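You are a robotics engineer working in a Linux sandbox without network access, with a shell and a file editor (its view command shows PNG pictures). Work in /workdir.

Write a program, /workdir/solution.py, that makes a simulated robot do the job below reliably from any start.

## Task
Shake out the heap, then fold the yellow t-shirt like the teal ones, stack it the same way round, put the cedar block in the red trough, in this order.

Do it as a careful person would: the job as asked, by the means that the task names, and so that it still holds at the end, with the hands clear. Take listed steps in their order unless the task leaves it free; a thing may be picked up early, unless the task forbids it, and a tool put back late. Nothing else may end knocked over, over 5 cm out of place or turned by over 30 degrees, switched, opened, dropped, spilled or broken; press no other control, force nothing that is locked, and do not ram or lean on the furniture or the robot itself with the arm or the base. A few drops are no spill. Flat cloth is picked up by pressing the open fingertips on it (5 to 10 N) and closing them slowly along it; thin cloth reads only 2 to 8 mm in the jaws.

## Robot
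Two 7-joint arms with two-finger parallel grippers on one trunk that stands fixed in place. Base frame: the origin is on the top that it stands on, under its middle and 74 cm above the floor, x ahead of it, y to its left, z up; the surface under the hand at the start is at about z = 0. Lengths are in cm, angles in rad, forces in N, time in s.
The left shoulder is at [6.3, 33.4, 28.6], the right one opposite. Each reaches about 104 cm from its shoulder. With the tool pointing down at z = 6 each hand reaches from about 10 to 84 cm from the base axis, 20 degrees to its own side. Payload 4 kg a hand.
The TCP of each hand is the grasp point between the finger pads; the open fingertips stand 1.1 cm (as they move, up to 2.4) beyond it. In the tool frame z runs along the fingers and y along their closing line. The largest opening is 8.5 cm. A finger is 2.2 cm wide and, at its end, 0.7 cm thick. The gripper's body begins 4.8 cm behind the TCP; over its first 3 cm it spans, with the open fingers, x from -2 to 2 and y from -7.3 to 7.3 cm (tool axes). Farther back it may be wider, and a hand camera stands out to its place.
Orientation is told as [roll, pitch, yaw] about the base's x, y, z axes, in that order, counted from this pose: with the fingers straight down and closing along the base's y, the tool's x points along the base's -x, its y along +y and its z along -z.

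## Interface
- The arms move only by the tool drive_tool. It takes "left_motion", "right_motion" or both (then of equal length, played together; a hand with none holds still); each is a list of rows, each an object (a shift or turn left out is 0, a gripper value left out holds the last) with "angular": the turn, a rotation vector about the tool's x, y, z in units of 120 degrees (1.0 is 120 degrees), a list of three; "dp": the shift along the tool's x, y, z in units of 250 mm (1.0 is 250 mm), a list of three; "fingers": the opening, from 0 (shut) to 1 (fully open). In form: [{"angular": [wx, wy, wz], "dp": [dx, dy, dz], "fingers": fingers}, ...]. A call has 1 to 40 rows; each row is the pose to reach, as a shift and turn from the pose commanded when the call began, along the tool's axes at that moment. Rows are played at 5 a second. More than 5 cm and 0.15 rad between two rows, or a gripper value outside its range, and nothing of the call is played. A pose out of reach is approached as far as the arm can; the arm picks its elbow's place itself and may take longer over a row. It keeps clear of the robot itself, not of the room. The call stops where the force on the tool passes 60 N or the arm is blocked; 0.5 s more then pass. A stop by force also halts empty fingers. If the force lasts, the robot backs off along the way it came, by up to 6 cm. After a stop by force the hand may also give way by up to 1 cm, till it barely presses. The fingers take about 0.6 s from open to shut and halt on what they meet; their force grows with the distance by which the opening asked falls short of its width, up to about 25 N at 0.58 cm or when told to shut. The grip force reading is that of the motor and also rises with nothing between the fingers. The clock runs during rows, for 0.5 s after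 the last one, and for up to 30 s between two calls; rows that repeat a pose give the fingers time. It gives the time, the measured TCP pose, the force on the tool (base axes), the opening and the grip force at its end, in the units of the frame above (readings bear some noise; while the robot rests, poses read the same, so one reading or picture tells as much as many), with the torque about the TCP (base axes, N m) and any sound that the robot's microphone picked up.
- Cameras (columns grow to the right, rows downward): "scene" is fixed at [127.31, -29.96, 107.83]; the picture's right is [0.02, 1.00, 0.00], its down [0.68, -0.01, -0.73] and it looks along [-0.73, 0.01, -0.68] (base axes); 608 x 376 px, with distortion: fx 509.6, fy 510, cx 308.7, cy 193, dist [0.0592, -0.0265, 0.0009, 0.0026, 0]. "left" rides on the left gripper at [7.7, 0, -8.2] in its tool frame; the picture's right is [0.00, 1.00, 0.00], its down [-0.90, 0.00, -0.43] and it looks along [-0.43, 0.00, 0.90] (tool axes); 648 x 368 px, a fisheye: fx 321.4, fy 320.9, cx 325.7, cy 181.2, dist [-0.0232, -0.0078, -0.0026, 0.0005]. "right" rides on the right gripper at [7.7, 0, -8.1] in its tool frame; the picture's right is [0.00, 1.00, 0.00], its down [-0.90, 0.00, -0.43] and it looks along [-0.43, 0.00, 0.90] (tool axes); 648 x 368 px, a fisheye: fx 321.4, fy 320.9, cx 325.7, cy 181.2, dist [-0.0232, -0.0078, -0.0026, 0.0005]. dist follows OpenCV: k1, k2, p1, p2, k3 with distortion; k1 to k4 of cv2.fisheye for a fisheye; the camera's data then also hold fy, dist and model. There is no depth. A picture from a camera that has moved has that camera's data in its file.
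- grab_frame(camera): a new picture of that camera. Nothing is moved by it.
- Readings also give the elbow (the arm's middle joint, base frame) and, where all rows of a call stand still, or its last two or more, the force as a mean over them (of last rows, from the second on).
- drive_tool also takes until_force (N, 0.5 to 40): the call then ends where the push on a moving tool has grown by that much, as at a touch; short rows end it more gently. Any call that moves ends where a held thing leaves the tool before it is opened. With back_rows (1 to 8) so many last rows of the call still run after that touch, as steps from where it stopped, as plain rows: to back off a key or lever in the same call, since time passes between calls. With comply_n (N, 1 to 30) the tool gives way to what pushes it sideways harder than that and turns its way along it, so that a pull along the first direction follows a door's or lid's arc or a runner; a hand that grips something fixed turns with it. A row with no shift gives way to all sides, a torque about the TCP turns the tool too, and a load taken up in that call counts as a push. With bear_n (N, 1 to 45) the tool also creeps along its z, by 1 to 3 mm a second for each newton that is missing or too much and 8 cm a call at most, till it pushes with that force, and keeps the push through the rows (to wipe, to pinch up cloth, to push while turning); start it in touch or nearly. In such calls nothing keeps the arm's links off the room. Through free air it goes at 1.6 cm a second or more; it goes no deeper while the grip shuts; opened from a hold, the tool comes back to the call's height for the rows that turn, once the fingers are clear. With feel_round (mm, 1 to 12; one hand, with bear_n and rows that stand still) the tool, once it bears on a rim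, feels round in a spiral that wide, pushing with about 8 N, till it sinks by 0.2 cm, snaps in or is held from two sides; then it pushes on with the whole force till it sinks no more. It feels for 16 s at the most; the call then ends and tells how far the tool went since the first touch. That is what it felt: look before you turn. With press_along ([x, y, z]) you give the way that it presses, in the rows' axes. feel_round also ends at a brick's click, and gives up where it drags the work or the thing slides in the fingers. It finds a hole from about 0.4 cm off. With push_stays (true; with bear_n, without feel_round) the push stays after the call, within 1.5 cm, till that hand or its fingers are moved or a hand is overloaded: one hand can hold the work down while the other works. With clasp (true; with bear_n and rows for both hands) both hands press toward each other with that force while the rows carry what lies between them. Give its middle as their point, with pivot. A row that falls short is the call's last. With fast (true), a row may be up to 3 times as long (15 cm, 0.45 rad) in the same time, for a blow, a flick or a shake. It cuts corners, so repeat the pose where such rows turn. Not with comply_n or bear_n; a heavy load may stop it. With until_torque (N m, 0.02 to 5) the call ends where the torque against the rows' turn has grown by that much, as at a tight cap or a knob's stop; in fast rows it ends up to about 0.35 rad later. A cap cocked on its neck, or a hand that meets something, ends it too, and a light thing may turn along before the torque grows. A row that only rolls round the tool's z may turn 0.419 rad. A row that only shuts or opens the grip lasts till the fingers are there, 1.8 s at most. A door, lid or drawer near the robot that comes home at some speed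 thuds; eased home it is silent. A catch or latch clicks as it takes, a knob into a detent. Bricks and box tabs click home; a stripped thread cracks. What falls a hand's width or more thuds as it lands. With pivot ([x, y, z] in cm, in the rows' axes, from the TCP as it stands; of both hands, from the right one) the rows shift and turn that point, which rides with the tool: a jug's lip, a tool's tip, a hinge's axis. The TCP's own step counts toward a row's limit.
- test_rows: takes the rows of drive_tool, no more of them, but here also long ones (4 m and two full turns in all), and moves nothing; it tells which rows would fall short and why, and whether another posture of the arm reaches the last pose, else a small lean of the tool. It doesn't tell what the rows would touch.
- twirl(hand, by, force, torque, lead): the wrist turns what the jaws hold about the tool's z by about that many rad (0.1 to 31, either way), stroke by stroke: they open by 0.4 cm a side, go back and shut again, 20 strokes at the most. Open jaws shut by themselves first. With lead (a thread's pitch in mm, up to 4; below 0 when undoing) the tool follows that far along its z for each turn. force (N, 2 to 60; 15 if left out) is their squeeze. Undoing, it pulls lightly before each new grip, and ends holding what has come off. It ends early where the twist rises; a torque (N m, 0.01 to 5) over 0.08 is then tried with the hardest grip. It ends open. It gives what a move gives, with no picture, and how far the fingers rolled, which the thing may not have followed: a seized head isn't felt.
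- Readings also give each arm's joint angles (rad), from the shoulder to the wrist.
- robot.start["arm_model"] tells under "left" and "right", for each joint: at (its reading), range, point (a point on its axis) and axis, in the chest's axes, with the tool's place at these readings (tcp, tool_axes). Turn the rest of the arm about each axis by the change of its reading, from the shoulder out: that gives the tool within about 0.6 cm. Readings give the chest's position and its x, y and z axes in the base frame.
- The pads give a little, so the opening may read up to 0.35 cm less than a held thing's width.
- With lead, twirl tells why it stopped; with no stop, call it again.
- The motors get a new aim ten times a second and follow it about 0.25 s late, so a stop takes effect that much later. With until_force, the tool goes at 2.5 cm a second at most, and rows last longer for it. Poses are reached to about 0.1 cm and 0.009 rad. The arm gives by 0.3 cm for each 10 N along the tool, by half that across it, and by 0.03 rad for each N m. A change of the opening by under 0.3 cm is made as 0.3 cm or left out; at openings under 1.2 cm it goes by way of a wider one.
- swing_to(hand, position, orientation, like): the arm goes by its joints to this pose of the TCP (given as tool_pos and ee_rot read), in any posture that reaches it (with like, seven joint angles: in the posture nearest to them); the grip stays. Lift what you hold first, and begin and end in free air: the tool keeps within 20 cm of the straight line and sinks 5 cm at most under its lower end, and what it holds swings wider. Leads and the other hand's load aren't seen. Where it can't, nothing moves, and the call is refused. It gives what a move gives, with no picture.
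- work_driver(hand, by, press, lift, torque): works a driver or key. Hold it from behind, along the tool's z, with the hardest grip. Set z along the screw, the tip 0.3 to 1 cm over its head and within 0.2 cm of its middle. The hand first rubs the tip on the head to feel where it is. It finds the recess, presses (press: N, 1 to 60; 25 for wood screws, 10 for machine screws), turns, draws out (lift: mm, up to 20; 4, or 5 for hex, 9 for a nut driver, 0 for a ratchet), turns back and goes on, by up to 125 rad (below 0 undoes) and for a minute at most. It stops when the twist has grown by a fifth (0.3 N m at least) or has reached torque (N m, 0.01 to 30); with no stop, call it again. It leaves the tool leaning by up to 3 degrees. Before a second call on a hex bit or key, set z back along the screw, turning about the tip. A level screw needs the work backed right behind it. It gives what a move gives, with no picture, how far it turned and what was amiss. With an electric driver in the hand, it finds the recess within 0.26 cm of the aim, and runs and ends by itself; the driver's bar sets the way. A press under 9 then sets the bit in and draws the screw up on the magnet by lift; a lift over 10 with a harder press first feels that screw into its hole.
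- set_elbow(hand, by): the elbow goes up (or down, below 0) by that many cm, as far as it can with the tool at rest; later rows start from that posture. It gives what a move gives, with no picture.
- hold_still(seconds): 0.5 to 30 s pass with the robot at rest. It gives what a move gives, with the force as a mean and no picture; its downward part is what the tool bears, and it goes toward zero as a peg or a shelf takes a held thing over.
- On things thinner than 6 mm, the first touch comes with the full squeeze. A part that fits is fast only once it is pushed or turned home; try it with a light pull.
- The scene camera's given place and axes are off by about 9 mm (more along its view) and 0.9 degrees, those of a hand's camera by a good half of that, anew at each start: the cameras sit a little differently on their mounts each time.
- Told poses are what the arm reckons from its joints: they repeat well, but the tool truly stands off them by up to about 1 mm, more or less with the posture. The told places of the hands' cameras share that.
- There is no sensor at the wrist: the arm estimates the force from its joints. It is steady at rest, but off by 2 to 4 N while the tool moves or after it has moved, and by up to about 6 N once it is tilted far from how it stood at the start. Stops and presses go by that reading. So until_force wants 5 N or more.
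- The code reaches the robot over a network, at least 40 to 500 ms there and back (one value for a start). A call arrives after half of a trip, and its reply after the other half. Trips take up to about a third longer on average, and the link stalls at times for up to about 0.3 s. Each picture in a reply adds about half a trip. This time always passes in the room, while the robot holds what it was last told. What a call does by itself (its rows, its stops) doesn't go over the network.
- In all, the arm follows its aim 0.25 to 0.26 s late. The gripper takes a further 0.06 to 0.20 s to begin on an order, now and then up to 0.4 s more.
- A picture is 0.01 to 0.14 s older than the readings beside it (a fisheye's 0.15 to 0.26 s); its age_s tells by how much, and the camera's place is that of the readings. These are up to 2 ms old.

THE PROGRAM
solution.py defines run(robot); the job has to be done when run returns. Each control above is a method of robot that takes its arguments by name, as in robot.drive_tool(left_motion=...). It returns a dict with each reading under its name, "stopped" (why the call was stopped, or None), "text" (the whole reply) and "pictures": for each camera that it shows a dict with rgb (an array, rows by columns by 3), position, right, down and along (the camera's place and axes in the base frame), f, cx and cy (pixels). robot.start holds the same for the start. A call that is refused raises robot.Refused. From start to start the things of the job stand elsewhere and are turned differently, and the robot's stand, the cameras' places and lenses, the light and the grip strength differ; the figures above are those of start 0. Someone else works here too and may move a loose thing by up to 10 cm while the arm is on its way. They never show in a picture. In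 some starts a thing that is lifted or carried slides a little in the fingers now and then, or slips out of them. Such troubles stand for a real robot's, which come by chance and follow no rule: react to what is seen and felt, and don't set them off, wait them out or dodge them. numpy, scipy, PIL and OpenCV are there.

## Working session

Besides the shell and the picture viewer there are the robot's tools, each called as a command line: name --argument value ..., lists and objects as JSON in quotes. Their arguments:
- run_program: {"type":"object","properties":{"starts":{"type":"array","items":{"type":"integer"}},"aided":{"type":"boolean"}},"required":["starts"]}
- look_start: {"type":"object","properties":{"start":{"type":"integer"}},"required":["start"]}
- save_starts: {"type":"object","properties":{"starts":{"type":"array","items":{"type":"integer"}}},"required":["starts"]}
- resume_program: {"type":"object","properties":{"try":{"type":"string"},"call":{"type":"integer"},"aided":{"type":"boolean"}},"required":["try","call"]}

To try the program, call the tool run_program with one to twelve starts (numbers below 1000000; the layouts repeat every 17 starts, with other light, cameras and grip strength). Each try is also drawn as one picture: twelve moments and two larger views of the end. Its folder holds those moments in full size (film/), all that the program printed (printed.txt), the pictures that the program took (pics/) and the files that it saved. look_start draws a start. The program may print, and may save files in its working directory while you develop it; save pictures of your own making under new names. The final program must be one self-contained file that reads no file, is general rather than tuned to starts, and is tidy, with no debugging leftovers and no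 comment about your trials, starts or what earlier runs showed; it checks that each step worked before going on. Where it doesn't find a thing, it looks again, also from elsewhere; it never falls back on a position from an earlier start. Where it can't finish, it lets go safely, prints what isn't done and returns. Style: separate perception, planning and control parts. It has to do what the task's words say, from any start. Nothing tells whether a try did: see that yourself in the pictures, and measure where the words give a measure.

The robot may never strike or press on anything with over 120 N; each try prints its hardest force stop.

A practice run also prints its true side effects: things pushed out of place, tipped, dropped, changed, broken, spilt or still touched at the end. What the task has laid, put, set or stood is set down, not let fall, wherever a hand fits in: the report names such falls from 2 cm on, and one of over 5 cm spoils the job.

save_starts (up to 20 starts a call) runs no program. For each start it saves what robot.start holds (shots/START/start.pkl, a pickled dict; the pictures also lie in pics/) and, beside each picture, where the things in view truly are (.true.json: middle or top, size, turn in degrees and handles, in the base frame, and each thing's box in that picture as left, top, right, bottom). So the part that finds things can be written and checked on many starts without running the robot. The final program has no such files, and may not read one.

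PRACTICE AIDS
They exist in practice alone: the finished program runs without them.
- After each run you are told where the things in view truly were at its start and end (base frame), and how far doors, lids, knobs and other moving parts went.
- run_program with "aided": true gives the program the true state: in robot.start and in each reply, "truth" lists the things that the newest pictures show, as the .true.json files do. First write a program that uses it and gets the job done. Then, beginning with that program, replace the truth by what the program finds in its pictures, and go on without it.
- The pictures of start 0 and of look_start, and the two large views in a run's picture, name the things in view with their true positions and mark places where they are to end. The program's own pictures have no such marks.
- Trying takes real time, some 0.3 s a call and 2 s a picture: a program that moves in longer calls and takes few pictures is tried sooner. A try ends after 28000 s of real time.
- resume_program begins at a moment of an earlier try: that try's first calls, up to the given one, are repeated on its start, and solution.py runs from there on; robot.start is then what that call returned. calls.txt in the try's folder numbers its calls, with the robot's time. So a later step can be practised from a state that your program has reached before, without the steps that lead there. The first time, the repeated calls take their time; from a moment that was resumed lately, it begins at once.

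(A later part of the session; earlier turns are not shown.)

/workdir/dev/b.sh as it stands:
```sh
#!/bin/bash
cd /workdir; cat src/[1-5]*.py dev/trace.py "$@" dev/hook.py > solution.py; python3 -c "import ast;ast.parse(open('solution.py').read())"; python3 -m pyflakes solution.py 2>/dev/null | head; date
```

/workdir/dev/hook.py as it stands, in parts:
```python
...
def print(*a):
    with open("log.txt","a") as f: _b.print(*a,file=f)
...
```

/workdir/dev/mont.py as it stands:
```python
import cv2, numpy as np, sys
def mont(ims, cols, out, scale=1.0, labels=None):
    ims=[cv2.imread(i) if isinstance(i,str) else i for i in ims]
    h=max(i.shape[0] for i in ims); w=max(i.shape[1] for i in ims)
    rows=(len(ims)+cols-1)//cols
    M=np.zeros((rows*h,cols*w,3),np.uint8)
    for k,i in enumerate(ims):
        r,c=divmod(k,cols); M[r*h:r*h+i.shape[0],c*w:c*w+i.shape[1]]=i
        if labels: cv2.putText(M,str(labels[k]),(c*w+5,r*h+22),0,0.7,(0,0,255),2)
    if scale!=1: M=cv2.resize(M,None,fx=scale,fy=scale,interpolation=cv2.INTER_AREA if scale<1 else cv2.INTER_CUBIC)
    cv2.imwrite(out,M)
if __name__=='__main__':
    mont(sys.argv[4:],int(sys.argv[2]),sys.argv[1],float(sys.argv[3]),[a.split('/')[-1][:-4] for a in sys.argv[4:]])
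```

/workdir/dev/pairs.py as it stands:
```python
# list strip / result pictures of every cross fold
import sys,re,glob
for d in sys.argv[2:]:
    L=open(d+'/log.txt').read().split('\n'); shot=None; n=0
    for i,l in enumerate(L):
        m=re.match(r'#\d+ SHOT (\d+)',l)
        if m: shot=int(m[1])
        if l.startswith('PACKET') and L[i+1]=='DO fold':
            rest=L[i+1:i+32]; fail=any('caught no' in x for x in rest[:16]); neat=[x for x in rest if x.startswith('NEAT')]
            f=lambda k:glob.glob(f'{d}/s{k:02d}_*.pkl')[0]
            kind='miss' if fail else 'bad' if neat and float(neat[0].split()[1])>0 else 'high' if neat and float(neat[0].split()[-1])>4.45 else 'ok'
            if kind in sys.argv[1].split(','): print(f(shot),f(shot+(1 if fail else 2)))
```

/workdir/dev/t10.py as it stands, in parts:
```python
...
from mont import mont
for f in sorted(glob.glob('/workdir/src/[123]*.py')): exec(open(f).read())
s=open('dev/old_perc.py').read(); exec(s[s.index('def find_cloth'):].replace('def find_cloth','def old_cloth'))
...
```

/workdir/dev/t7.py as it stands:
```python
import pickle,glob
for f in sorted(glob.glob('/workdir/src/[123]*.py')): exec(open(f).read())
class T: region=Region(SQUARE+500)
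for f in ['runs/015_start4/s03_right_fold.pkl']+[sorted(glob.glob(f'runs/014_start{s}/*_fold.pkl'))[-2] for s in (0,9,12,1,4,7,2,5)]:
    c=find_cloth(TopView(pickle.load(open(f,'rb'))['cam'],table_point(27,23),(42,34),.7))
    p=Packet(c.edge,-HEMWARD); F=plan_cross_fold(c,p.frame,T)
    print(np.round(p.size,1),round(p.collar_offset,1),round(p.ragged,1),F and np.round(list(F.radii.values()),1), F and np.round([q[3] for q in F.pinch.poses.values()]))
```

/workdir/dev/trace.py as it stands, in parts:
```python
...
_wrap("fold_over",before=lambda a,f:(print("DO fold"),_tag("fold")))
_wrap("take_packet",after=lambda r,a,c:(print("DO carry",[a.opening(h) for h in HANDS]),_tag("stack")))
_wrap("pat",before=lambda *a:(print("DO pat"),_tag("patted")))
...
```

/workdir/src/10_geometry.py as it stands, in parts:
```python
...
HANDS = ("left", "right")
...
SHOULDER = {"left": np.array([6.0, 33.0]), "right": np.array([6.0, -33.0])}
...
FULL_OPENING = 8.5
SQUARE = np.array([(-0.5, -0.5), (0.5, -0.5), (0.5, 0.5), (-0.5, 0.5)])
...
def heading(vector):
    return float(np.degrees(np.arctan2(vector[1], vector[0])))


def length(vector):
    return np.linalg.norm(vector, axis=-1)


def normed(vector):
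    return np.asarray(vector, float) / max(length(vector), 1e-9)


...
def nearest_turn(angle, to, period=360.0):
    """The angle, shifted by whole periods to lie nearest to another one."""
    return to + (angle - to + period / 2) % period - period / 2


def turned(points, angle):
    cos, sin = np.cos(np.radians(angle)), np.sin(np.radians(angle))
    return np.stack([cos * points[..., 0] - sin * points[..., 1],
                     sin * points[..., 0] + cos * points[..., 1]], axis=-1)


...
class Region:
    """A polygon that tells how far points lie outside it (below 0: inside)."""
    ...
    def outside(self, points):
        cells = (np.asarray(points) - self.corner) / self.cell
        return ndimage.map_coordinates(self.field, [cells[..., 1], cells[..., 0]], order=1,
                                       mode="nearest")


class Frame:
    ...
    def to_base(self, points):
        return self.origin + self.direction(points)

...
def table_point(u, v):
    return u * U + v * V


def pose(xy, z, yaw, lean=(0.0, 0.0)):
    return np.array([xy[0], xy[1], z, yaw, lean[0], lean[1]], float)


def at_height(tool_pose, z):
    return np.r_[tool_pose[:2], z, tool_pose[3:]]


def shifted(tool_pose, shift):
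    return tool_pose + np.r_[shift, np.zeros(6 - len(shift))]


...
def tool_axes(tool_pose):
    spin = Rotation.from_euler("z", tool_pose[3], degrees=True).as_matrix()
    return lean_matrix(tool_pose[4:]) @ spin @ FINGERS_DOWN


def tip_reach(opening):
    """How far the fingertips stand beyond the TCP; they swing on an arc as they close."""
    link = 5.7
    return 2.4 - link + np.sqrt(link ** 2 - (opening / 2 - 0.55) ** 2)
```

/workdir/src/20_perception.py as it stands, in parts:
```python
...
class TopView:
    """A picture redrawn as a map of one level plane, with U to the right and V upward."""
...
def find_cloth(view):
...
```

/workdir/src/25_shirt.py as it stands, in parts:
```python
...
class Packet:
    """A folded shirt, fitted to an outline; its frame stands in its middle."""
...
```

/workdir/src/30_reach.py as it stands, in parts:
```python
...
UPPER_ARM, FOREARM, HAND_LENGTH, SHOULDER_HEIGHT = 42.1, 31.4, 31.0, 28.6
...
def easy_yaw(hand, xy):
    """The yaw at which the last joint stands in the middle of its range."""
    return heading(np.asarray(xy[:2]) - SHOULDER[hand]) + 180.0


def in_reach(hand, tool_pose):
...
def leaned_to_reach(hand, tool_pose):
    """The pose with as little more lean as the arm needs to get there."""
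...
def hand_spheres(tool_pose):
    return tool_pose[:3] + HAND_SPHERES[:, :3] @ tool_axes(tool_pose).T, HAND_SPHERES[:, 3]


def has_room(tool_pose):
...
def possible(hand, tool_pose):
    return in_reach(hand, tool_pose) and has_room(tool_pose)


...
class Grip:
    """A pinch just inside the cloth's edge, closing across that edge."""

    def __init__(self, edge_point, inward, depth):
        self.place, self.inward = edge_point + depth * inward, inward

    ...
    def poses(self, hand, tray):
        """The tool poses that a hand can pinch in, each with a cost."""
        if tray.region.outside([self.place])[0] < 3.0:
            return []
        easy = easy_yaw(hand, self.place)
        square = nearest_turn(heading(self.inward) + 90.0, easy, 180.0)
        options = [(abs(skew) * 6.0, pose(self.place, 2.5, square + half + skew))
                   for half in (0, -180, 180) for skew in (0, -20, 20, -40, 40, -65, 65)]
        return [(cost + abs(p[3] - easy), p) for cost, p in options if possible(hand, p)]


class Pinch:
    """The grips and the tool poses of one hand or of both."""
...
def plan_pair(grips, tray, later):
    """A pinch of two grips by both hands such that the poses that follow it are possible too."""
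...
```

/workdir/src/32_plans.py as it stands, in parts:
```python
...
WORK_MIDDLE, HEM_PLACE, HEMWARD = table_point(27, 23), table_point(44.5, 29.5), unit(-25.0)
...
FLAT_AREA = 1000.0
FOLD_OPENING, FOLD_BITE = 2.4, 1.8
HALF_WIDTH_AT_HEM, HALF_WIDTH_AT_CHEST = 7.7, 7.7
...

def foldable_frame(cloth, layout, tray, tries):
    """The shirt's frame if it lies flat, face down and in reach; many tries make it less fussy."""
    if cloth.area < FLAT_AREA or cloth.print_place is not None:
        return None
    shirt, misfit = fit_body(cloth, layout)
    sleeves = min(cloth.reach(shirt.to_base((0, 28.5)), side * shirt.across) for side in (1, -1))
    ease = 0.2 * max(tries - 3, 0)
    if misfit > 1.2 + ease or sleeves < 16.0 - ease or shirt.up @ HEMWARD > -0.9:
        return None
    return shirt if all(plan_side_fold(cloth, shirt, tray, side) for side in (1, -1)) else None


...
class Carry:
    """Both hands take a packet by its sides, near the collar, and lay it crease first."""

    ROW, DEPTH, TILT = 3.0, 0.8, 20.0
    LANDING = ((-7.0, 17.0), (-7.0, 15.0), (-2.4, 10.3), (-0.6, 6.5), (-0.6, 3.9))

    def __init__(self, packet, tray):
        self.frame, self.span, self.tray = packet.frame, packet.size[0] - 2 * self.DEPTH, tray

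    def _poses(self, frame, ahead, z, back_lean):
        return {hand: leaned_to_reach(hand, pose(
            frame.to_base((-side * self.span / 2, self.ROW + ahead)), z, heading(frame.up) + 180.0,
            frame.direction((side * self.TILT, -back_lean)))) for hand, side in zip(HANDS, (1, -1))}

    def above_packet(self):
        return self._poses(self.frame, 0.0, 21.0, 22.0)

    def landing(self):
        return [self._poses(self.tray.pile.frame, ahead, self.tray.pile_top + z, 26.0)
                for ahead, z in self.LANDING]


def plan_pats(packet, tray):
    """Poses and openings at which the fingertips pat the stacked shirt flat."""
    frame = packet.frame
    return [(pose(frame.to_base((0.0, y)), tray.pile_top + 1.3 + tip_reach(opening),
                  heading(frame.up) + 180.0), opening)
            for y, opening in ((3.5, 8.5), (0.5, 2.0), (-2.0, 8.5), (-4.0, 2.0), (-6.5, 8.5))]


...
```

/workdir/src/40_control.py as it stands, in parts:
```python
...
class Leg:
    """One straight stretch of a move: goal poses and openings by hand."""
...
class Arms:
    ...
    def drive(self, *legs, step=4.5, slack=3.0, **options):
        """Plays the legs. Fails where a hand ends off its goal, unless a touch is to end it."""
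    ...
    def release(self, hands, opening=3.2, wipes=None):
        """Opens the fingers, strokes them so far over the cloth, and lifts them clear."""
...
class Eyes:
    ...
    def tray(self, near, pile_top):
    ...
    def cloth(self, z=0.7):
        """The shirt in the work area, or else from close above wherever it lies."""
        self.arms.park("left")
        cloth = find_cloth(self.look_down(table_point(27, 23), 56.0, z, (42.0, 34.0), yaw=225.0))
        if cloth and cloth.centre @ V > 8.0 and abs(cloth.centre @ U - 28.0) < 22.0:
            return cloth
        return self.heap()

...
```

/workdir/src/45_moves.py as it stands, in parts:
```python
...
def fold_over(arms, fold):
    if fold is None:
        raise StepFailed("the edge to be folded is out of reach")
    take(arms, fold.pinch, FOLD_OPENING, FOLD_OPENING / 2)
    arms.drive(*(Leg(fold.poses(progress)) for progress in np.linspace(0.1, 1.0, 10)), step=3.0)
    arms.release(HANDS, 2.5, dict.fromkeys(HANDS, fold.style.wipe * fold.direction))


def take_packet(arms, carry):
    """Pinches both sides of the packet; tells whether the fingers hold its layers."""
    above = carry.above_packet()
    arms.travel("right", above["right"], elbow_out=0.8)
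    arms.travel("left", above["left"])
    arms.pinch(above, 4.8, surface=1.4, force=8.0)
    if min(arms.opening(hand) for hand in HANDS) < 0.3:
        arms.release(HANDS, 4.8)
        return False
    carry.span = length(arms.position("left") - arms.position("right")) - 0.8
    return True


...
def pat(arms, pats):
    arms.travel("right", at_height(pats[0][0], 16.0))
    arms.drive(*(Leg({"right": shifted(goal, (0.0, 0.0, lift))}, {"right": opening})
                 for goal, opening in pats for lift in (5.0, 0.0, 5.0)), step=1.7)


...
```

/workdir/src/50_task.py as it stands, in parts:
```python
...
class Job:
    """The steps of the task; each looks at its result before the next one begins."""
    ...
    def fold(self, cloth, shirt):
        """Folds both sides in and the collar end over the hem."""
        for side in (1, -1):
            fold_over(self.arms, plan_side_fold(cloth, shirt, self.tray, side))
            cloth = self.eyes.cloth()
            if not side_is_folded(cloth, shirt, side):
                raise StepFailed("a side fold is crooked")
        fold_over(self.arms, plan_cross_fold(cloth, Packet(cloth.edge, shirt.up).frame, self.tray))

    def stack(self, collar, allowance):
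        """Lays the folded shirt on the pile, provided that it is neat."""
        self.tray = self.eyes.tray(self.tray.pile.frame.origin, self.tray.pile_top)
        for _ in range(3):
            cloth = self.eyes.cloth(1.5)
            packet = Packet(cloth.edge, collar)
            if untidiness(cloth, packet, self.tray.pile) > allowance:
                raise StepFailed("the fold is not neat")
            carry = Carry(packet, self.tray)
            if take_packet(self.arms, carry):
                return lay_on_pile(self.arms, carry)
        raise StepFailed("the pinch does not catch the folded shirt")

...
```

View /workdir/dev/m1.png

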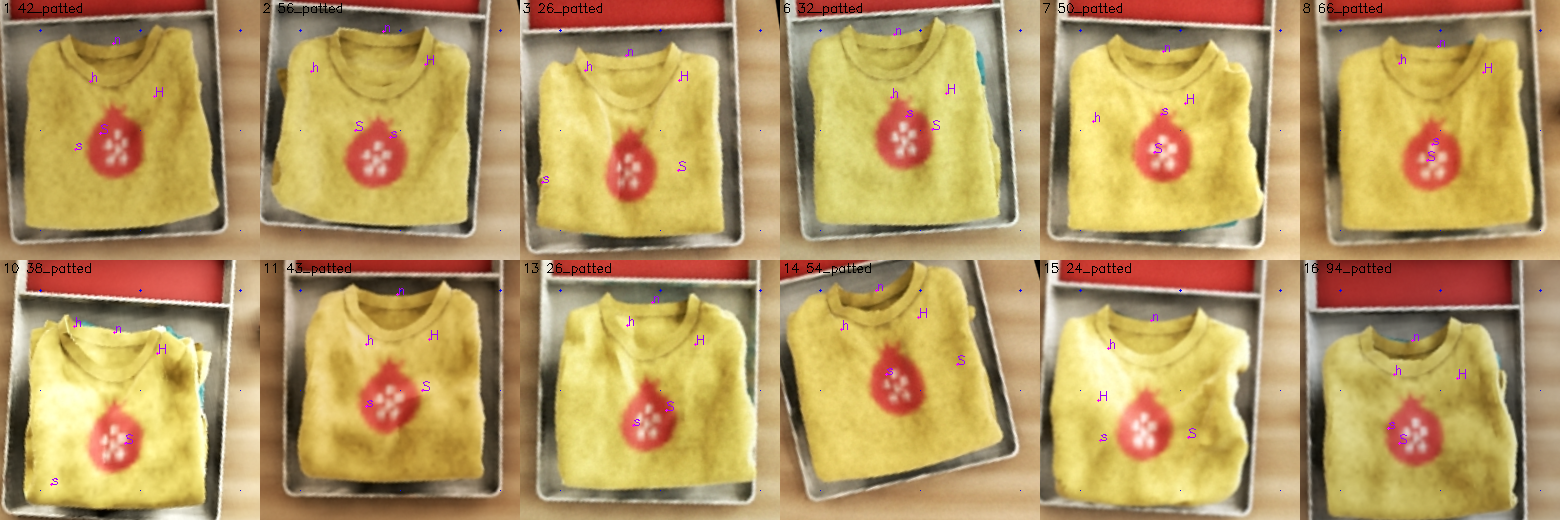

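View /workdir/dev/m0.png

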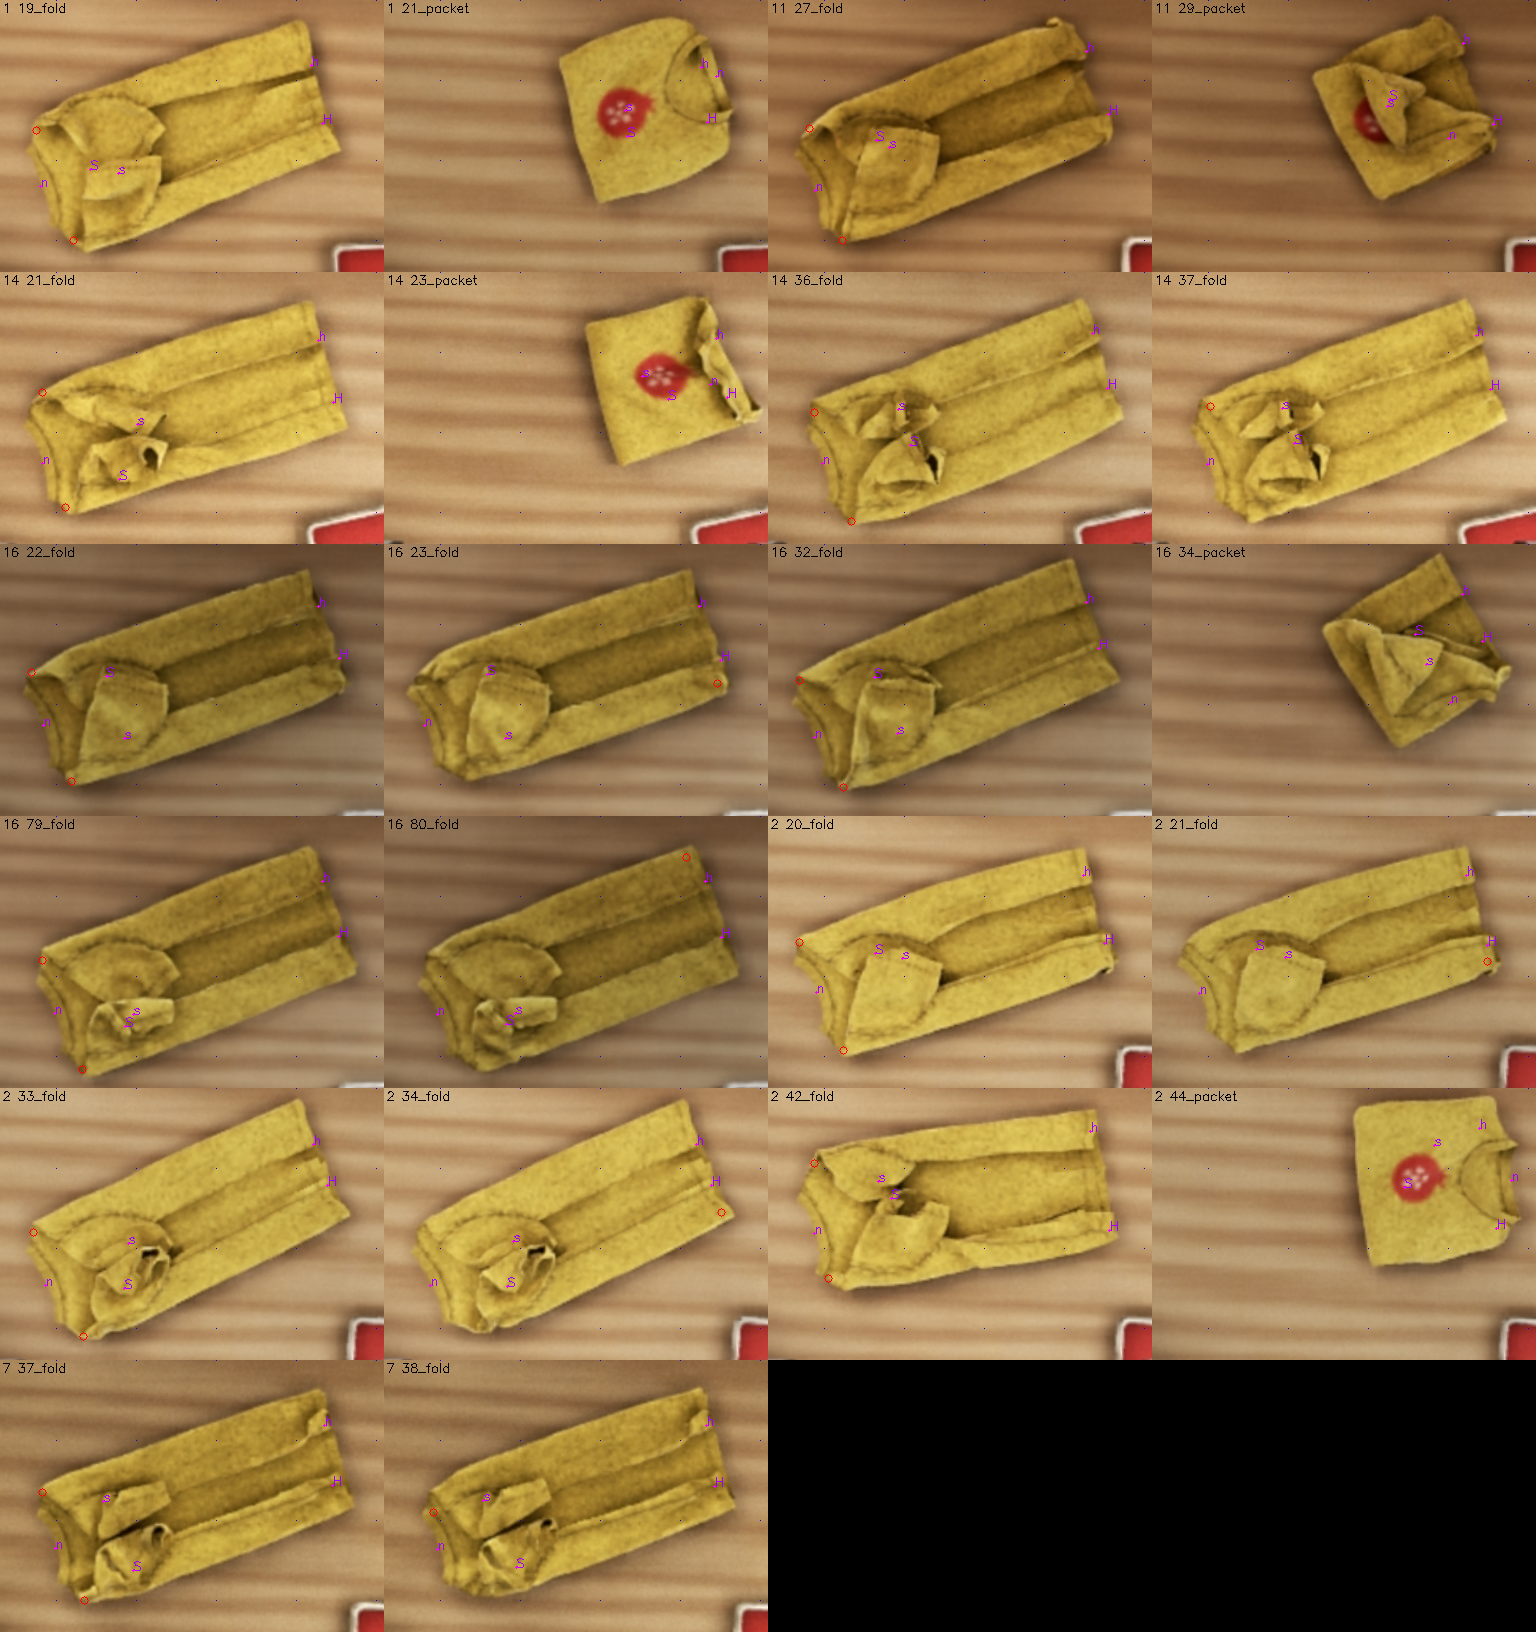

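```bash
cd /workdir; python3 - <<'E'
import glob,re
for d in sorted(glob.glob('runs/019*')):
    L=open(d+'/log.txt').read().split('\n')
    for i,l in enumerate(L):
        if l.startswith('PACKET') and L[i+1]=='DO fold':
            out=[]
            for x in L[i+2:i+16]:
                if 'SHOT' in x or 'failed' in x: break
                if 'drive' in x:
                    m=re.findall(r'([lr])\[[^,]*,[^,]*,([^\]]*)\] f\[[^,]*,[^,]*,([^\]]*)\] o([\d.]+)',x)
                    if m and all(float(k[3])<2 for k in m) and float(m[0][1])<7: out.append(' '.join(f'{h}:z{z},f{f},{o}' for h,z,f,o in m))
            if len(out)>2 or ',0.0' in ''.join(out): print(d[14:],l.split(']')[1][-11:],' | '.join(out))
    for i,l in enumerate(L):
        if l.startswith('DO carry'): print('   carry',d[14:],[re.findall(r' o([\d.]+)',x) for x in (L[i-1],L[i+1],L[i+2])],re.findall(r'[lr]\[[^,]*,[^,]*,([^\]]*)\] f\[[^,]*,[^,]*,([^\]]*)\]',L[i-1]))
E
```

```text
1 [17.3, 38.2 l:z2.8,f5.9,0.0 r:z2.8,f5.8,0.22 | l:z2.8,f8.0,0.0 | l:z2.8,f5.8,0.11 | l:z4.2,f2.6,0.11 r:z4.1,f2.0,0.22
   carry 1 [['0.83', '0.61'], ['0.43', '0.61'], ['0.43', '0.58']] [('2.9', '6.3'), ('3.0', '8.3')]
   carry 10 [['0.8', '0.84'], ['0.68', '0.68'], ['0.68', '0.48']] [('3.0', '9.1'), ('3.0', '7.5')]
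11 [17.6, 38.2 l:z2.8,f7.5,0.09 r:z2.8,f7.1,0.2 | l:z4.0,f0.6,0.09 r:z4.2,f2.7,0.24
11 [17.4, 38.9 l:z2.7,f7.2,0.0 r:z2.8,f6.2,0.0 | l:z2.8,f6.5,0.0 r:z2.8,f7.9,0.32 | l:z2.8,f7.5,0.15 | l:z4.0,f3.6,0.03 r:z4.0,f2.3,0.27
   carry 11 [['0.8', '0.8'], ['0.68', '0.59'], ['0.68', '0.41']] [('3.0', '9.3'), ('3.0', '8.4')]
   carry 13 [['0.64', '0.45'], ['0.56', '0.45'], ['0.56', '0.39']] [('3.0', '7.3'), ('2.9', '10.0')]
14 [17.1, 38.7 l:z2.8,f8.6,0.0 r:z2.8,f5.8,0.23 | l:z2.8,f7.0,0.35 | l:z4.1,f2.6,0.31 r:z4.0,f1.8,0.23
14 [17.5, 38.2 l:z2.7,f6.8,0.0 r:z2.8,f5.8,0.0 | l:z2.8,f7.9,0.0 r:z2.8,f6.4,0.39 | l:z2.8,f4.6,0.0
14 [17.6, 38.5 l:z2.7,f6.3,0.0 r:z2.7,f7.3,0.2 | l:z2.8,f7.1,0.0 | l:z2.8,f7.8,0.23 | l:z4.0,f0.8,0.23 r:z4.0,f1.8,0.2
   carry 14 [['0.62', '0.55'], ['0.59', '0.55'], ['0.55', '0.55']] [('2.9', '8.8'), ('2.9', '8.1')]
   carry 15 [['0.68', '0.44'], ['0.56', '0.4'], ['0.56', '0.4']] [('2.9', '9.7'), ('2.9', '8.3')]
16 [17.1, 38.6 l:z2.8,f11.2,0.0 r:z2.8,f6.3,0.16 | l:z2.8,f8.2,0.0 | l:z2.8,f4.3,0.0
16 [17.5, 38.9 l:z2.8,f7.6,0.12 r:z2.7,f6.8,0.0 | r:z2.8,f7.0,0.24 | l:z3.7,f-0.8,0.0 r:z4.1,f1.8,0.24
16 [17.5, 37.7 l:z2.7,f7.0,0.0 r:z2.7,f7.8,0.12 | l:z2.8,f5.2,0.16 | l:z4.1,f-0.3,0.16 r:z4.0,f2.9,0.12
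16 [17.3, 38.6 l:z2.7,f6.7,0.08 r:z2.8,f6.5,0.2 | l:z2.8,f7.7,0.0 | l:z2.8,f8.9,0.2 | l:z4.0,f0.5,0.2 r:z4.2,f0.6,0.16
16 [17.7, 38.5 l:z2.7,f8.1,0.0 r:z2.8,f6.1,0.0 | l:z2.7,f9.1,0.0 r:z2.8,f7.4,0.28 | l:z2.8,f7.8,0.04
16 [17.6, 38.6 l:z2.7,f8.8,0.0 r:z2.8,f6.4,0.2 | l:z2.8,f6.8,0.0 | l:z2.8,f9.0,0.16 | l:z4.0,f3.7,0.16 r:z4.2,f2.1,0.2
   carry 16 [['0.44', '0.64'], ['0.44', '0.56'], ['0.4', '0.56']] [('2.9', '9.3'), ('3.0', '9.6')]
   carry 16 [['0.64', '0.8'], ['0.44', '0.64'], ['0.44', '0.44']] [('2.9', '10.0'), ('2.9', '7.2')]
   carry 16 [['0.64', '0.64'], ['0.36', '0.44'], ['0.36', '0.44']] [('2.9', '9.6'), ('3.0', '9.0')]
2 [17.1, 37.9 l:z2.8,f6.8,0.0 r:z2.7,f8.0,0.0 | l:z2.8,f6.6,0.0 r:z2.8,f8.3,0.64 | l:z2.8,f7.2,0.08
2 [17.0, 38.9 l:z2.8,f7.3,0.0 r:z2.7,f8.3,0.24 | l:z2.8,f6.8,0.0 | l:z2.8,f5.1,0.0
   carry 2 [['0.64', '0.8'], ['0.56', '0.68'], ['0.56', '0.44']] [('3.0', '10.2'), ('2.8', '7.4')]
   carry 3 [['0.64', '0.55'], ['0.6', '0.55'], ['0.6', '0.53']] [('3.0', '6.2'), ('3.0', '8.1')]
6 [17.0, 38.4 l:z2.8,f6.5,0.0 r:z2.8,f5.5,0.21 | l:z2.8,f6.1,0.0 | l:z2.8,f6.9,0.28 | l:z4.0,f0.5,0.28 r:z4.2,f1.5,0.21
   carry 6 [['0.81', '0.76'], ['0.69', '0.71'], ['0.64', '0.69']] [('2.9', '9.6'), ('2.9', '7.5')]
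7 [16.9, 38.4 l:z2.8,f6.7,0.0 r:z2.8,f7.2,0.16 | l:z2.8,f6.0,0.0 | l:z2.8,f7.4,0.0
7 [17.4, 38.0 l:z2.8,f4.8,0.0 r:z2.8,f7.1,0.0 | l:z3.0,f8.3,0.0 r:z2.8,f7.7,0.24 | l:z2.8,f7.4,0.24 | l:z4.1,f0.7,0.24 r:z3.9,f5.2,0.24
   carry 7 [['0.72', '0.4'], ['0.36', '0.4'], ['0.36', '0.4']] [('2.9', '9.3'), ('2.9', '9.5')]
   carry 7 [['0.76', '0.36'], ['0.68', '0.36'], ['0.64', '0.36']] [('3.0', '9.1'), ('2.9', '7.6')]
   carry 8 [['0.63', '0.51'], ['0.48', '0.45'], ['0.45', '0.45']] [('2.9', '8.5'), ('3.0', '7.9')]
   carry 8 [['0.57', '0.6'], ['0.51', '0.45'], ['0.51', '0.45']] [('2.9', '6.6'), ('3.0', '8.8')]
```

```bash
cd /workdir; cat > dev/hm.py <<'E'
import pickle,glob,sys; sys.path.insert(0,'/workdir/dev')
from mont import mont
for f in sorted(glob.glob('/workdir/src/[123]*.py')): exec(open(f).read())
def relief(cams,centre,levels):
    S=[];M=[]
    for z in levels:
        G=[]
        for c in cams:
            v=TopView(c,centre,12.5,z,.1); g=np.log(v.rgb[...,:2].astype(np.float32).mean(2)+4)
            g=cv2.GaussianBlur(g,(0,0),1.2)-cv2.GaussianBlur(g,(0,0),4); G.append(g/np.sqrt(cv2.GaussianBlur(g*g,(0,0),5)+1e-5))
        S.append(cv2.GaussianBlur(G[0]*G[1],(0,0),7))
    S=ndimage.gaussian_filter1d(np.array(S),1,axis=0); return levels[S.argmax(0)],S.max(0)
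ims=[]
for d in sys.argv[1:]:
    fs=sorted(glob.glob(d+'/s*.pkl'),key=lambda f:int(f.split('/s')[-1].split('_')[0])); k=max(i for i,f in enumerate(fs) if 'patted' in f)
    D=[pickle.load(open(f,'rb')) for f in fs[k:k+2]]; c=find_cloth(TopView(D[0]['cam'],(34,-49),20,5.6))
    H,q=relief([x['cam'] for x in D],c.centre,np.arange(4,11,.2)); v=TopView(D[0]['cam'],c.centre,12.5,6,.1)
    m=(c.region.outside(v.xy)<-.7)&(q>.35); H=ndimage.median_filter(H,9)
    o=cv2.applyColorMap(np.clip((H-4.5)/5*255,0,255).astype(np.uint8),cv2.COLORMAP_TURBO); o[~m]=40
    t=[t['top_z'] for t in D[0]['truth'] or [] if t['name'].startswith('yel')]
    cv2.putText(o,f"{d.split('start')[-1]} true{t} {np.percentile(H[m],50):.1f} {np.percentile(H[m],98):.1f}",(2,14),0,.5,(255,255,255)); ims.append(o)
mont(ims,6,'/workdir/dev/m0.png')
E
python3 dev/hm.py $(ls -d runs/019* | sort -V)
```

```text
(no output)
```

View /workdir/dev/m0.png

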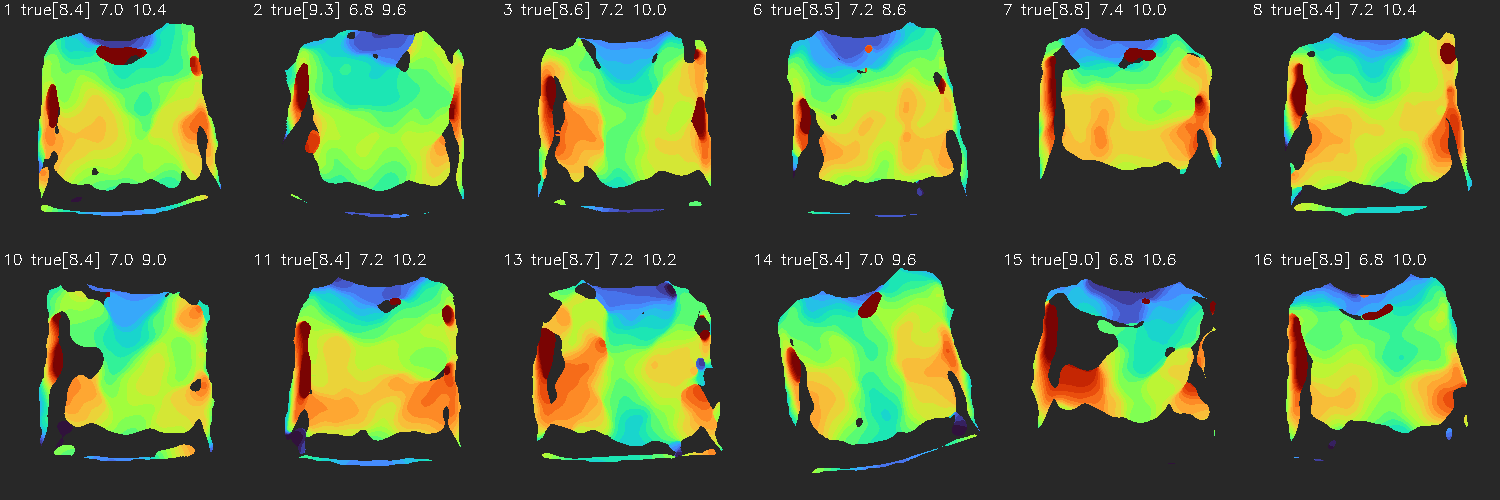

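```bash
cd /workdir; python3 - <<'E'
import sys; sys.path.insert(0,'/workdir/dev'); from sub import sub
s=open('src/32_plans.py').read()
a,b=s.index('FOLD_OPENING, FOLD_BITE ='),s.index('def foldable_frame')
s=s[:a]+'''HALF_WIDTH_AT_HEM, HALF_WIDTH_AT_CHEST = 7.8, 7.5
LOOSE_FOLD = np.array([1.2, 1.0])  # a fresh fold's outline is so much larger than the pressed pile's
PRINT_BELOW_COLLAR = 11.6

# The pinch: its opening, how much cloth it takes, and how the hands splay and tilt toward each other.
# The arc: its height by its radius, the lean at both ends, the last height, the stroke that follows.
FoldStyle = namedtuple("FoldStyle", "opening bite splay tilt arch leans landing wipe")
SIDE_FOLD = FoldStyle(2.4, 1.8, 0.0, 0.0, 0.75, (0.0, -25.0), 3.4, 0.0)
CROSS_FOLD = FoldStyle(3.0, 2.2, 12.0, 5.0, 0.78, (8.0, -8.0), 4.2, 3.5)


class Fold:
    """Two hands carry an edge over in an arc, each to its mirror place across the crease."""

    def __init__(self, pinch, radii, direction, style):
        self.pinch, self.radii, self.direction, self.style = pinch, radii, direction, style

    def poses(self, progress):
        over, up = (1.0 - np.cos(np.pi * progress)) / 2, np.sin(np.pi * progress)
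        style, poses = self.style, {}
        for hand, grip in self.pinch.grips.items():
            radius = self.radii[grip]
            poses[hand] = leaned_to_reach(hand, pose(
                grip.place + style.opening / 2 * grip.inward + 2 * radius * over * self.direction,
                2.7 + (style.landing - 2.7) * over + max(style.arch * radius, 3.0) * up,
                self.pinch.poses[hand][3], grip.lean + np.diff(style.leans) * progress * self.direction))
        return poses


def plan_fold(cloth, tray, crease, direction, style):
    """A fold in a direction, about the line through two points."""
    radii, along = {}, normed(crease[1] - crease[0])
    for point, side in zip(crease, (1, -1)):
        reach = cloth.reach(point, -direction)
        grip = Grip(point - reach * direction, turned(direction, side * style.splay),
                    style.bite - style.opening / 2, style.leans[0] * direction + side * style.tilt * along)
        radii[grip] = reach - style.bite * grip.inward @ direction
    if min(radii.values()) < 1.0:
        return None
    pinch = plan_pair(list(radii), tray, lambda option: [
        Fold(option, radii, direction, style).poses(progress) for progress in (1.0, 0.5)])
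    return pinch and Fold(pinch, radii, direction, style)


def plan_side_fold(cloth, shirt, tray, side):
    crease = shirt.to_base([(side * HALF_WIDTH_AT_HEM, 2.2), (side * HALF_WIDTH_AT_CHEST, 28.5)])
    return plan_fold(cloth, tray, crease, -side * shirt.across, SIDE_FOLD)


def plan_cross_fold(cloth, strip, tray):
    """The shoulders are pinched between the collar and the side creases, which are too stiff."""
    x = strip.size[0] / 2 - 2.2
    crease = strip.frame.to_base([(-x, -1.0), (x, -1.0)])
    return plan_fold(cloth, tray, crease, -strip.frame.up, CROSS_FOLD)


'''+s[b:]
open('src/32_plans.py','w').write(s)
sub('src/32_plans.py','ROW, DEPTH, TILT = 3.0, 0.8, 20.0','ROW, DEPTH, TILT, OPENING = 2.6, 1.0, 20.0, 5.4')
sub('src/32_plans.py','''    """Poses and openings at which the fingertips pat the stacked shirt flat."""
    frame = packet.frame
    return [(pose(frame.to_base((0.0, y)), tray.pile_top + 1.3 + tip_reach(opening),
                  heading(frame.up) + 180.0), opening)
            for y, opening in ((3.5, 8.5), (0.5, 2.0), (-2.0, 8.5), (-4.0, 2.0), (-6.5, 8.5))]''','''    """Poses at which the open fingertips pat the stacked shirt flat, from collar to crease."""
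    x, z = packet.size[0] / 2 - 6.5, tray.pile_top + 1.2 + tip_reach(FULL_OPENING)
    return [pose(packet.frame.to_base((side * x, y)), z, heading(packet.frame.up) + 180.0)
            for y in (3.5, 0.8, -1.9, -4.6, -7.0) for side in (1, -1)]''')
sub('src/30_reach.py','''    def __init__(self, edge_point, inward, depth):
        self.place, self.inward = edge_point + depth * inward, inward''','''    def __init__(self, edge_point, inward, depth, lean=(0.0, 0.0)):
        self.place, self.inward, self.lean = edge_point + depth * inward, inward, lean''')
sub('src/30_reach.py','square + half + skew))','square + half + skew, self.lean))')
sub('src/45_moves.py','FOLD_OPENING, FOLD_OPENING / 2','fold.style.opening, fold.style.opening / 2')
sub('src/45_moves.py','''def take_packet(arms, carry):
    """Pinches both sides of the packet; tells whether the fingers hold its layers."""''','''def take_packet(arms, carry, thickness):
    """Pinches both sides of the packet, and lets go again unless each hand holds so much."""''')
sub('src/45_moves.py','''    arms.pinch(above, 4.8, surface=1.4, force=8.0)
    if min(arms.opening(hand) for hand in HANDS) < 0.3:
        arms.release(HANDS, 4.8)''','''    arms.pinch(above, carry.OPENING, surface=1.4, force=8.0)
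    if min(arms.opening(hand) for hand in HANDS) < thickness:
        arms.release(HANDS, carry.OPENING)''')
sub('src/45_moves.py','''    arms.release(HANDS, 4.8)''','''    arms.release(HANDS, carry.OPENING)''')
sub('src/45_moves.py','''at_height(pats[0][0], 16.0))
    arms.drive(*(Leg({"right": shifted(goal, (0.0, 0.0, lift))}, {"right": opening})
                 for goal, opening in pats for lift in (5.0, 0.0, 5.0)), step=1.7)''','''at_height(pats[0], 16.0))
    arms.drive(*(Leg({"right": shifted(goal, (0.0, 0.0, lift))}, {"right": FULL_OPENING})
                 for goal in pats for lift in (5.2, 0.0, 0.0, 5.2)), step=1.8)''')
sub('src/50_task.py','Packet(cloth.edge, shirt.up).frame,','Packet(cloth.edge, shirt.up),')
sub('src/50_task.py','for _ in range(3):\n            cloth','for thickness in (0.5, 0.42, 0.3):\n            cloth')
sub('src/50_task.py','take_packet(self.arms, carry)','take_packet(self.arms, carry, thickness)')
sub('dev/trace.py','after=lambda r,a,c:(print("DO carry",','after=lambda r,a,c,t:(print("DO carry",r,')
sub('dev/t7.py','plan_cross_fold(c,p.frame,T)','plan_cross_fold(c,p,T); print([np.round(q[4:]) for q in F.poses(1.).values()],end="")')
E
cat > dev/cap.py <<'E'
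# stop at the first refold or after a long flattening
_lf=Job.lay_flat
def _capped(s,c):
    if c is None: raise RuntimeError("cap")
    s.moves_left=16
    return _lf(s,c)
Job.lay_flat=_capped
E
python3 dev/t7.py; dev/b.sh dev/cap.py; grep -h -A14 "DO block" runs/019_start10/log.txt | cut -c1-100 | grep -v SHOT; grep -h -B2 -A2 "REFUSED" runs/019*/log.txt | cut -c1-140
```

```text
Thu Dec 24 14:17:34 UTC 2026
DO block
#299 swing t846 w3301 r[40.6,-42.0,23.8] f[0.0,1.0,0.8] o8.53 g0 q[-0.6,-0.1,1.4]
#302 swing t851 w3306 r[45.9,-54.1,19.8] f[0.7,0.1,-2.0] o8.53 g0 q[-0.1,0.5,0.3]
DO fetch
#304 swing t854 w3309 r[52.9,-55.6,14.9] f[-1.3,-1.1,-0.9] o8.53 g0 q[-0.4,0.1,0.8]
#305 drive t855 w3310 r[52.9,-55.6,6.6] f[-0.9,-0.4,-1.9] o7.44 g0 q[-0.4,0.0,0.8]
A step failed: the block has been moved
#307 swing t859 w3315 r[48.6,-53.5,19.8] f[-2.5,-1.0,-1.5] o7.44 g0 q[-0.8,-0.5,-0.3]
#308 drive t860 w3316 r[48.6,-53.5,19.8] f[-2.2,-1.0,-1.6] o8.53 g0 q[-0.8,-0.5,-0.3]
#310 swing t867 w3323 r[41.2,-63.1,19.8] f[-0.1,-0.5,-1.5] o8.53 g0 q[-1.0,-0.2,1.6]
DO shoulders
#137 swing t365 w1583 r[58.4,-16.0,18.0] f[-0.3,0.5,-1.6] o8.53 g0 q[0.0,-0.6,0.9]
#138 swing_to REFUSED it found no way there; nothing moved
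#139 drive t369 w1588 l[42.4,-12.7,18.1] f[-1.1,0.6,0.9] o3.25 g0 q[0.6,-0.7,0.0]
#140 drive t372 w1598 l[42.4,-12.9,3.0] f[-0.7,0.5,0.5] o3.25 g0 q[0.6,-0.6,-0.1] r[58.4,-15.9,3.1] f[0.4,0.7,1.4] o3.16 g0 q[0.1,-0.5,0.8]
--
DO other side
#309 swing t920 w3166 r[37.3,-17.3,18.0] f[2.1,-0.1,1.3] o8.48 g0 q[0.1,-0.5,-0.5]
#310 swing_to REFUSED it found no way there; nothing moved
#311 drive t925 w3172 l[62.0,-10.3,18.3] f[-0.8,0.6,-2.5] o3.16 g0 q[0.6,-0.6,1.6] !! left hand out of reach, approached as far as the arm c
#312 drive t927 w3175 l[62.4,-10.7,3.0] f[-1.6,0.3,-1.8] o3.16 g0 q[0.6,-0.6,1.5] r[37.3,-17.3,2.9] f[0.8,-0.6,0.7] o3.2 g0 q[0.3,-0.3,-0.8]Traceback (most recent call last):
  File "/workdir/dev/t7.py", line 6, in <module>
    p=Packet(c.edge,-HEMWARD); F=plan_cross_fold(c,p,T); print([np.round(q[4:]) for q in F.poses(1.).values()],end="")
                                                                                         ^^^^^^^
AttributeError: 'NoneType' object has no attribute 'poses'
```

```bash
cd /workdir; grep -n "CROSS_FOLD = \|ROW, DEPTH\|thickness in" src/*.py; cat > dev/t11.py <<'E'
import pickle,glob
for f in sorted(glob.glob('/workdir/src/[123]*.py')): exec(open(f).read())
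class T: region=Region(SQUARE+500)
c=find_cloth(TopView(pickle.load(open('runs/015_start4/s03_right_fold.pkl','rb'))['cam'],table_point(27,23),(42,34),.7))
p=Packet(c.edge,-HEMWARD)
def gap(P):
    (l,r),(q,_)=(hand_spheres(P[h]) for h in HANDS); D=length(l[:,None]-q)-r-r[:,None]; return round(D.min(),1),np.unravel_index(D.argmin(),D.shape)
def plan_pair(grips,tray,later):
    for left,right in (grips,grips[::-1]):
        if left.place[1]<right.place[1]: continue
        print('span',length(left.place-right.place))
        for a,P in sorted(left.poses('left',tray),key=lambda o:o[0])[:2]:
            for b,Q in sorted(right.poses('right',tray),key=lambda o:o[0])[:2]:
                pin=Pinch({'left':left,'right':right},{'left':P,'right':Q})
                print(round(P[3]),round(Q[3]),gap(pin.poses)[0],[(gap(t)[0],[int(k) for k in gap(t)[1]],[int(possible(h,t[h])) for h in HANDS]) for t in later(pin)])
plan_cross_fold(c,p,T)
E
python3 dev/t11.py
```

```text
src/32_plans.py:101:CROSS_FOLD = FoldStyle(3.0, 2.2, 12.0, 5.0, 0.78, (8.0, -8.0), 4.2, 3.5)
src/32_plans.py:185:    ROW, DEPTH, TILT, OPENING = 2.6, 1.0, 20.0, 5.4
src/50_task.py:82:        for thickness in (0.5, 0.42, 0.3):
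span 12.195512551959007
```

```bash
cd /workdir; cat >> dev/t11.py <<'E'
def plan_pair(grips,tray,later):
    for h,g in zip(HANDS,sorted(grips,key=lambda g:-g.place[1])):
        P=pose(g.place,2.5,nearest_turn(heading(g.inward)+90,easy_yaw(h,g.place),180),g.lean)
        print(h,np.round(P),in_reach(h,P),has_room(P),length(P[:3]-HAND_LENGTH*tool_axes(P)[:,2]-np.r_[SHOULDER[h],28.6]).round(1))
plan_cross_fold(c,p,T)
import pickle
st=pickle.load(open(sorted(glob.glob('shots/*/start.pkl'))[0],'rb')); m=st['arm_model']['left']
J=m['joints'] if 'joints' in m else m; print([j['range'] for j in J] if isinstance(J,list) else list(J))
E
python3 dev/t11.py
```

```text
span 12.195512551959007
left [22. 12.  2. 52.  5. -8.] False True 22.1
right [ 17.   1.   2. 256.   9.   1.] True True 33.9
['at', 'range', 'point', 'axis', 'slides', 'tcp', 'tool_axes']
```

```bash
cd /workdir; python3 - <<'E'
import sys; sys.path.insert(0,'/workdir/dev'); from sub import sub
sub('src/32_plans.py','''# The arc: its height by its radius, the lean at both ends, the last height, the stroke that follows.
FoldStyle = namedtuple("FoldStyle", "opening bite splay tilt arch leans landing wipe")
SIDE_FOLD = FoldStyle(2.4, 1.8, 0.0, 0.0, 0.75, (0.0, -25.0), 3.4, 0.0)
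CROSS_FOLD = FoldStyle(3.0, 2.2, 12.0, 5.0, 0.78, (8.0, -8.0), 4.2, 3.5)''','''# The arc: its height by its radius, its last lean and height, and the stroke that follows it.
FoldStyle = namedtuple("FoldStyle", "opening bite splay tilt arch lean landing wipe")
SIDE_FOLD = FoldStyle(2.4, 1.8, 0.0, 0.0, 0.75, 25.0, 3.4, 0.0)
CROSS_FOLD = FoldStyle(3.0, 2.2, 12.0, 4.0, 0.78, 8.0, 4.2, 3.5)''')
sub('src/32_plans.py','grip.lean + np.diff(style.leans) * progress * self.direction','grip.lean - style.lean * progress * self.direction')
sub('src/32_plans.py','style.leans[0] * direction + side * style.tilt * along','side * style.tilt * along')
sub('src/30_reach.py','''        options = [(abs(skew) * 6.0, pose(self.place, 2.5, square + half + skew, self.lean))
                   for half in (0, -180, 180) for skew in (0, -20, 20, -40, 40, -65, 65)]
        return [(cost + abs(p[3] - easy), p) for cost, p in options if possible(hand, p)]''','''        lean = leaned_to_reach(hand, pose(self.place, 2.5, easy, self.lean))[4:]
        if length(lean - self.lean) > 10.0:
            return []
        options = [(abs(skew) * 6.0, pose(self.place, 2.5, square + half + skew, lean))
                   for half in (0, -180, 180) for skew in (0, -20, 20, -40, 40, -65, 65)]
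        return [(cost + abs(p[3] - easy), p) for cost, p in options if possible(hand, p)]''')
E
cat > dev/t7.py <<'E'
import pickle,glob,sys
for f in sorted(glob.glob('/workdir/src/[123]*.py')): exec(open(f).read())
class T: region=Region(SQUARE+500)
for f in sys.argv[1::2]:
    c=find_cloth(TopView(pickle.load(open(f,'rb'))['cam'],table_point(27,23),(42,34),.7))
    p=Packet(c.edge,-HEMWARD); F=plan_cross_fold(c,p,T)
    print(round(p.size[0],1),F and [(round(nearest_turn(q[3]-heading(F.pinch.grips[h].inward)-90,0,180)),round(length(q[4:]))) for h,q in F.pinch.poses.items()],end='; ')
E
python3 dev/t7.py $(python3 dev/pairs.py miss,bad,high,ok runs/019*); dev/b.sh dev/cap.py
```

```text
18.5 [(0, 4), (20, 4)]; 17.3 [(0, 4), (20, 4)]; 17.4 [(40, 4), (20, 4)]; 17.6 [(0, 4), (20, 4)]; 17.4 [(0, 4), (20, 4)]; 18.2 [(0, 4), (20, 4)]; 17.1 [(0, 4), (20, 4)]; 17.5 [(0, 4), (20, 4)]; 17.6 [(0, 4), (20, 4)]; 17.5 [(0, 4), (20, 4)]; 17.1 [(0, 4), (20, 4)]; 17.5 [(0, 4), (20, 4)]; 17.5 [(0, 4), (40, 4)]; 17.3 [(0, 4), (20, 4)]; 17.7 [(0, 4), (20, 4)]; 17.6 [(0, 4), (20, 4)]; 17.1 [(0, 4), (20, 4)]; 17.0 [(0, 4), (20, 4)]; 18.2 [(0, 4), (40, 4)]; 17.5 [(0, 4), (20, 4)]; 18.0 [(0, 4), (20, 4)]; 17.0 [(0, 4), (20, 4)]; 17.8 [(0, 4), (20, 4)]; 16.9 [(0, 4), (20, 4)]; 17.4 [(0, 4), (20, 4)]; 17.6 [(0, 4), (20, 4)]; 17.9 [(0, 4), (20, 4)]; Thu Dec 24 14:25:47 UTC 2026
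```

```bash
cd /workdir; python3 - <<'E'
import sys; sys.path.insert(0,'/workdir/dev'); from sub import sub
sub('src/32_plans.py','FoldStyle(3.0, 2.2, 12.0,','FoldStyle(3.0, 2.2, 18.0,')
sub('src/32_plans.py','strip.size[0] / 2 - 2.2','strip.size[0] / 2 - 2.0')
sub('src/30_reach.py','(0, -20, 20, -40, 40, -65, 65)','(0, -10, 10, -22, 22, -40, 40, -65, 65)')
E
python3 dev/t7.py $(python3 dev/pairs.py miss,bad,high,ok runs/019*); dev/b.sh dev/cap.py
```

```text
18.5 [(0, 4), (10, 4)]; 17.3 [(0, 4), (10, 4)]; 17.4 [(0, 4), (10, 4)]; 17.6 [(0, 4), (10, 4)]; 17.4 [(0, 4), (10, 4)]; 18.2 [(0, 4), (22, 4)]; 17.1 [(0, 4), (22, 4)]; 17.5 [(0, 4), (10, 4)]; 17.6 [(0, 4), (10, 4)]; 17.5 [(0, 4), (10, 4)]; 17.1 [(0, 4), (10, 4)]; 17.5 [(0, 4), (10, 4)]; 17.5 [(0, 4), (22, 4)]; 17.3 [(0, 4), (10, 4)]; 17.7 [(0, 4), (10, 4)]; 17.6 [(0, 4), (10, 4)]; 17.1 [(0, 4), (10, 4)]; 17.0 [(0, 4), (0, 4)]; 18.2 [(0, 4), (22, 4)]; 17.5 [(0, 4), (22, 4)]; 18.0 [(0, 4), (10, 4)]; 17.0 [(0, 4), (10, 4)]; 17.8 [(0, 4), (10, 4)]; 16.9 [(0, 4), (10, 4)]; 17.4 [(0, 4), (10, 4)]; 17.6 [(0, 4), (10, 4)]; 17.9 [(0, 4), (10, 4)]; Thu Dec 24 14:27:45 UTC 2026
```

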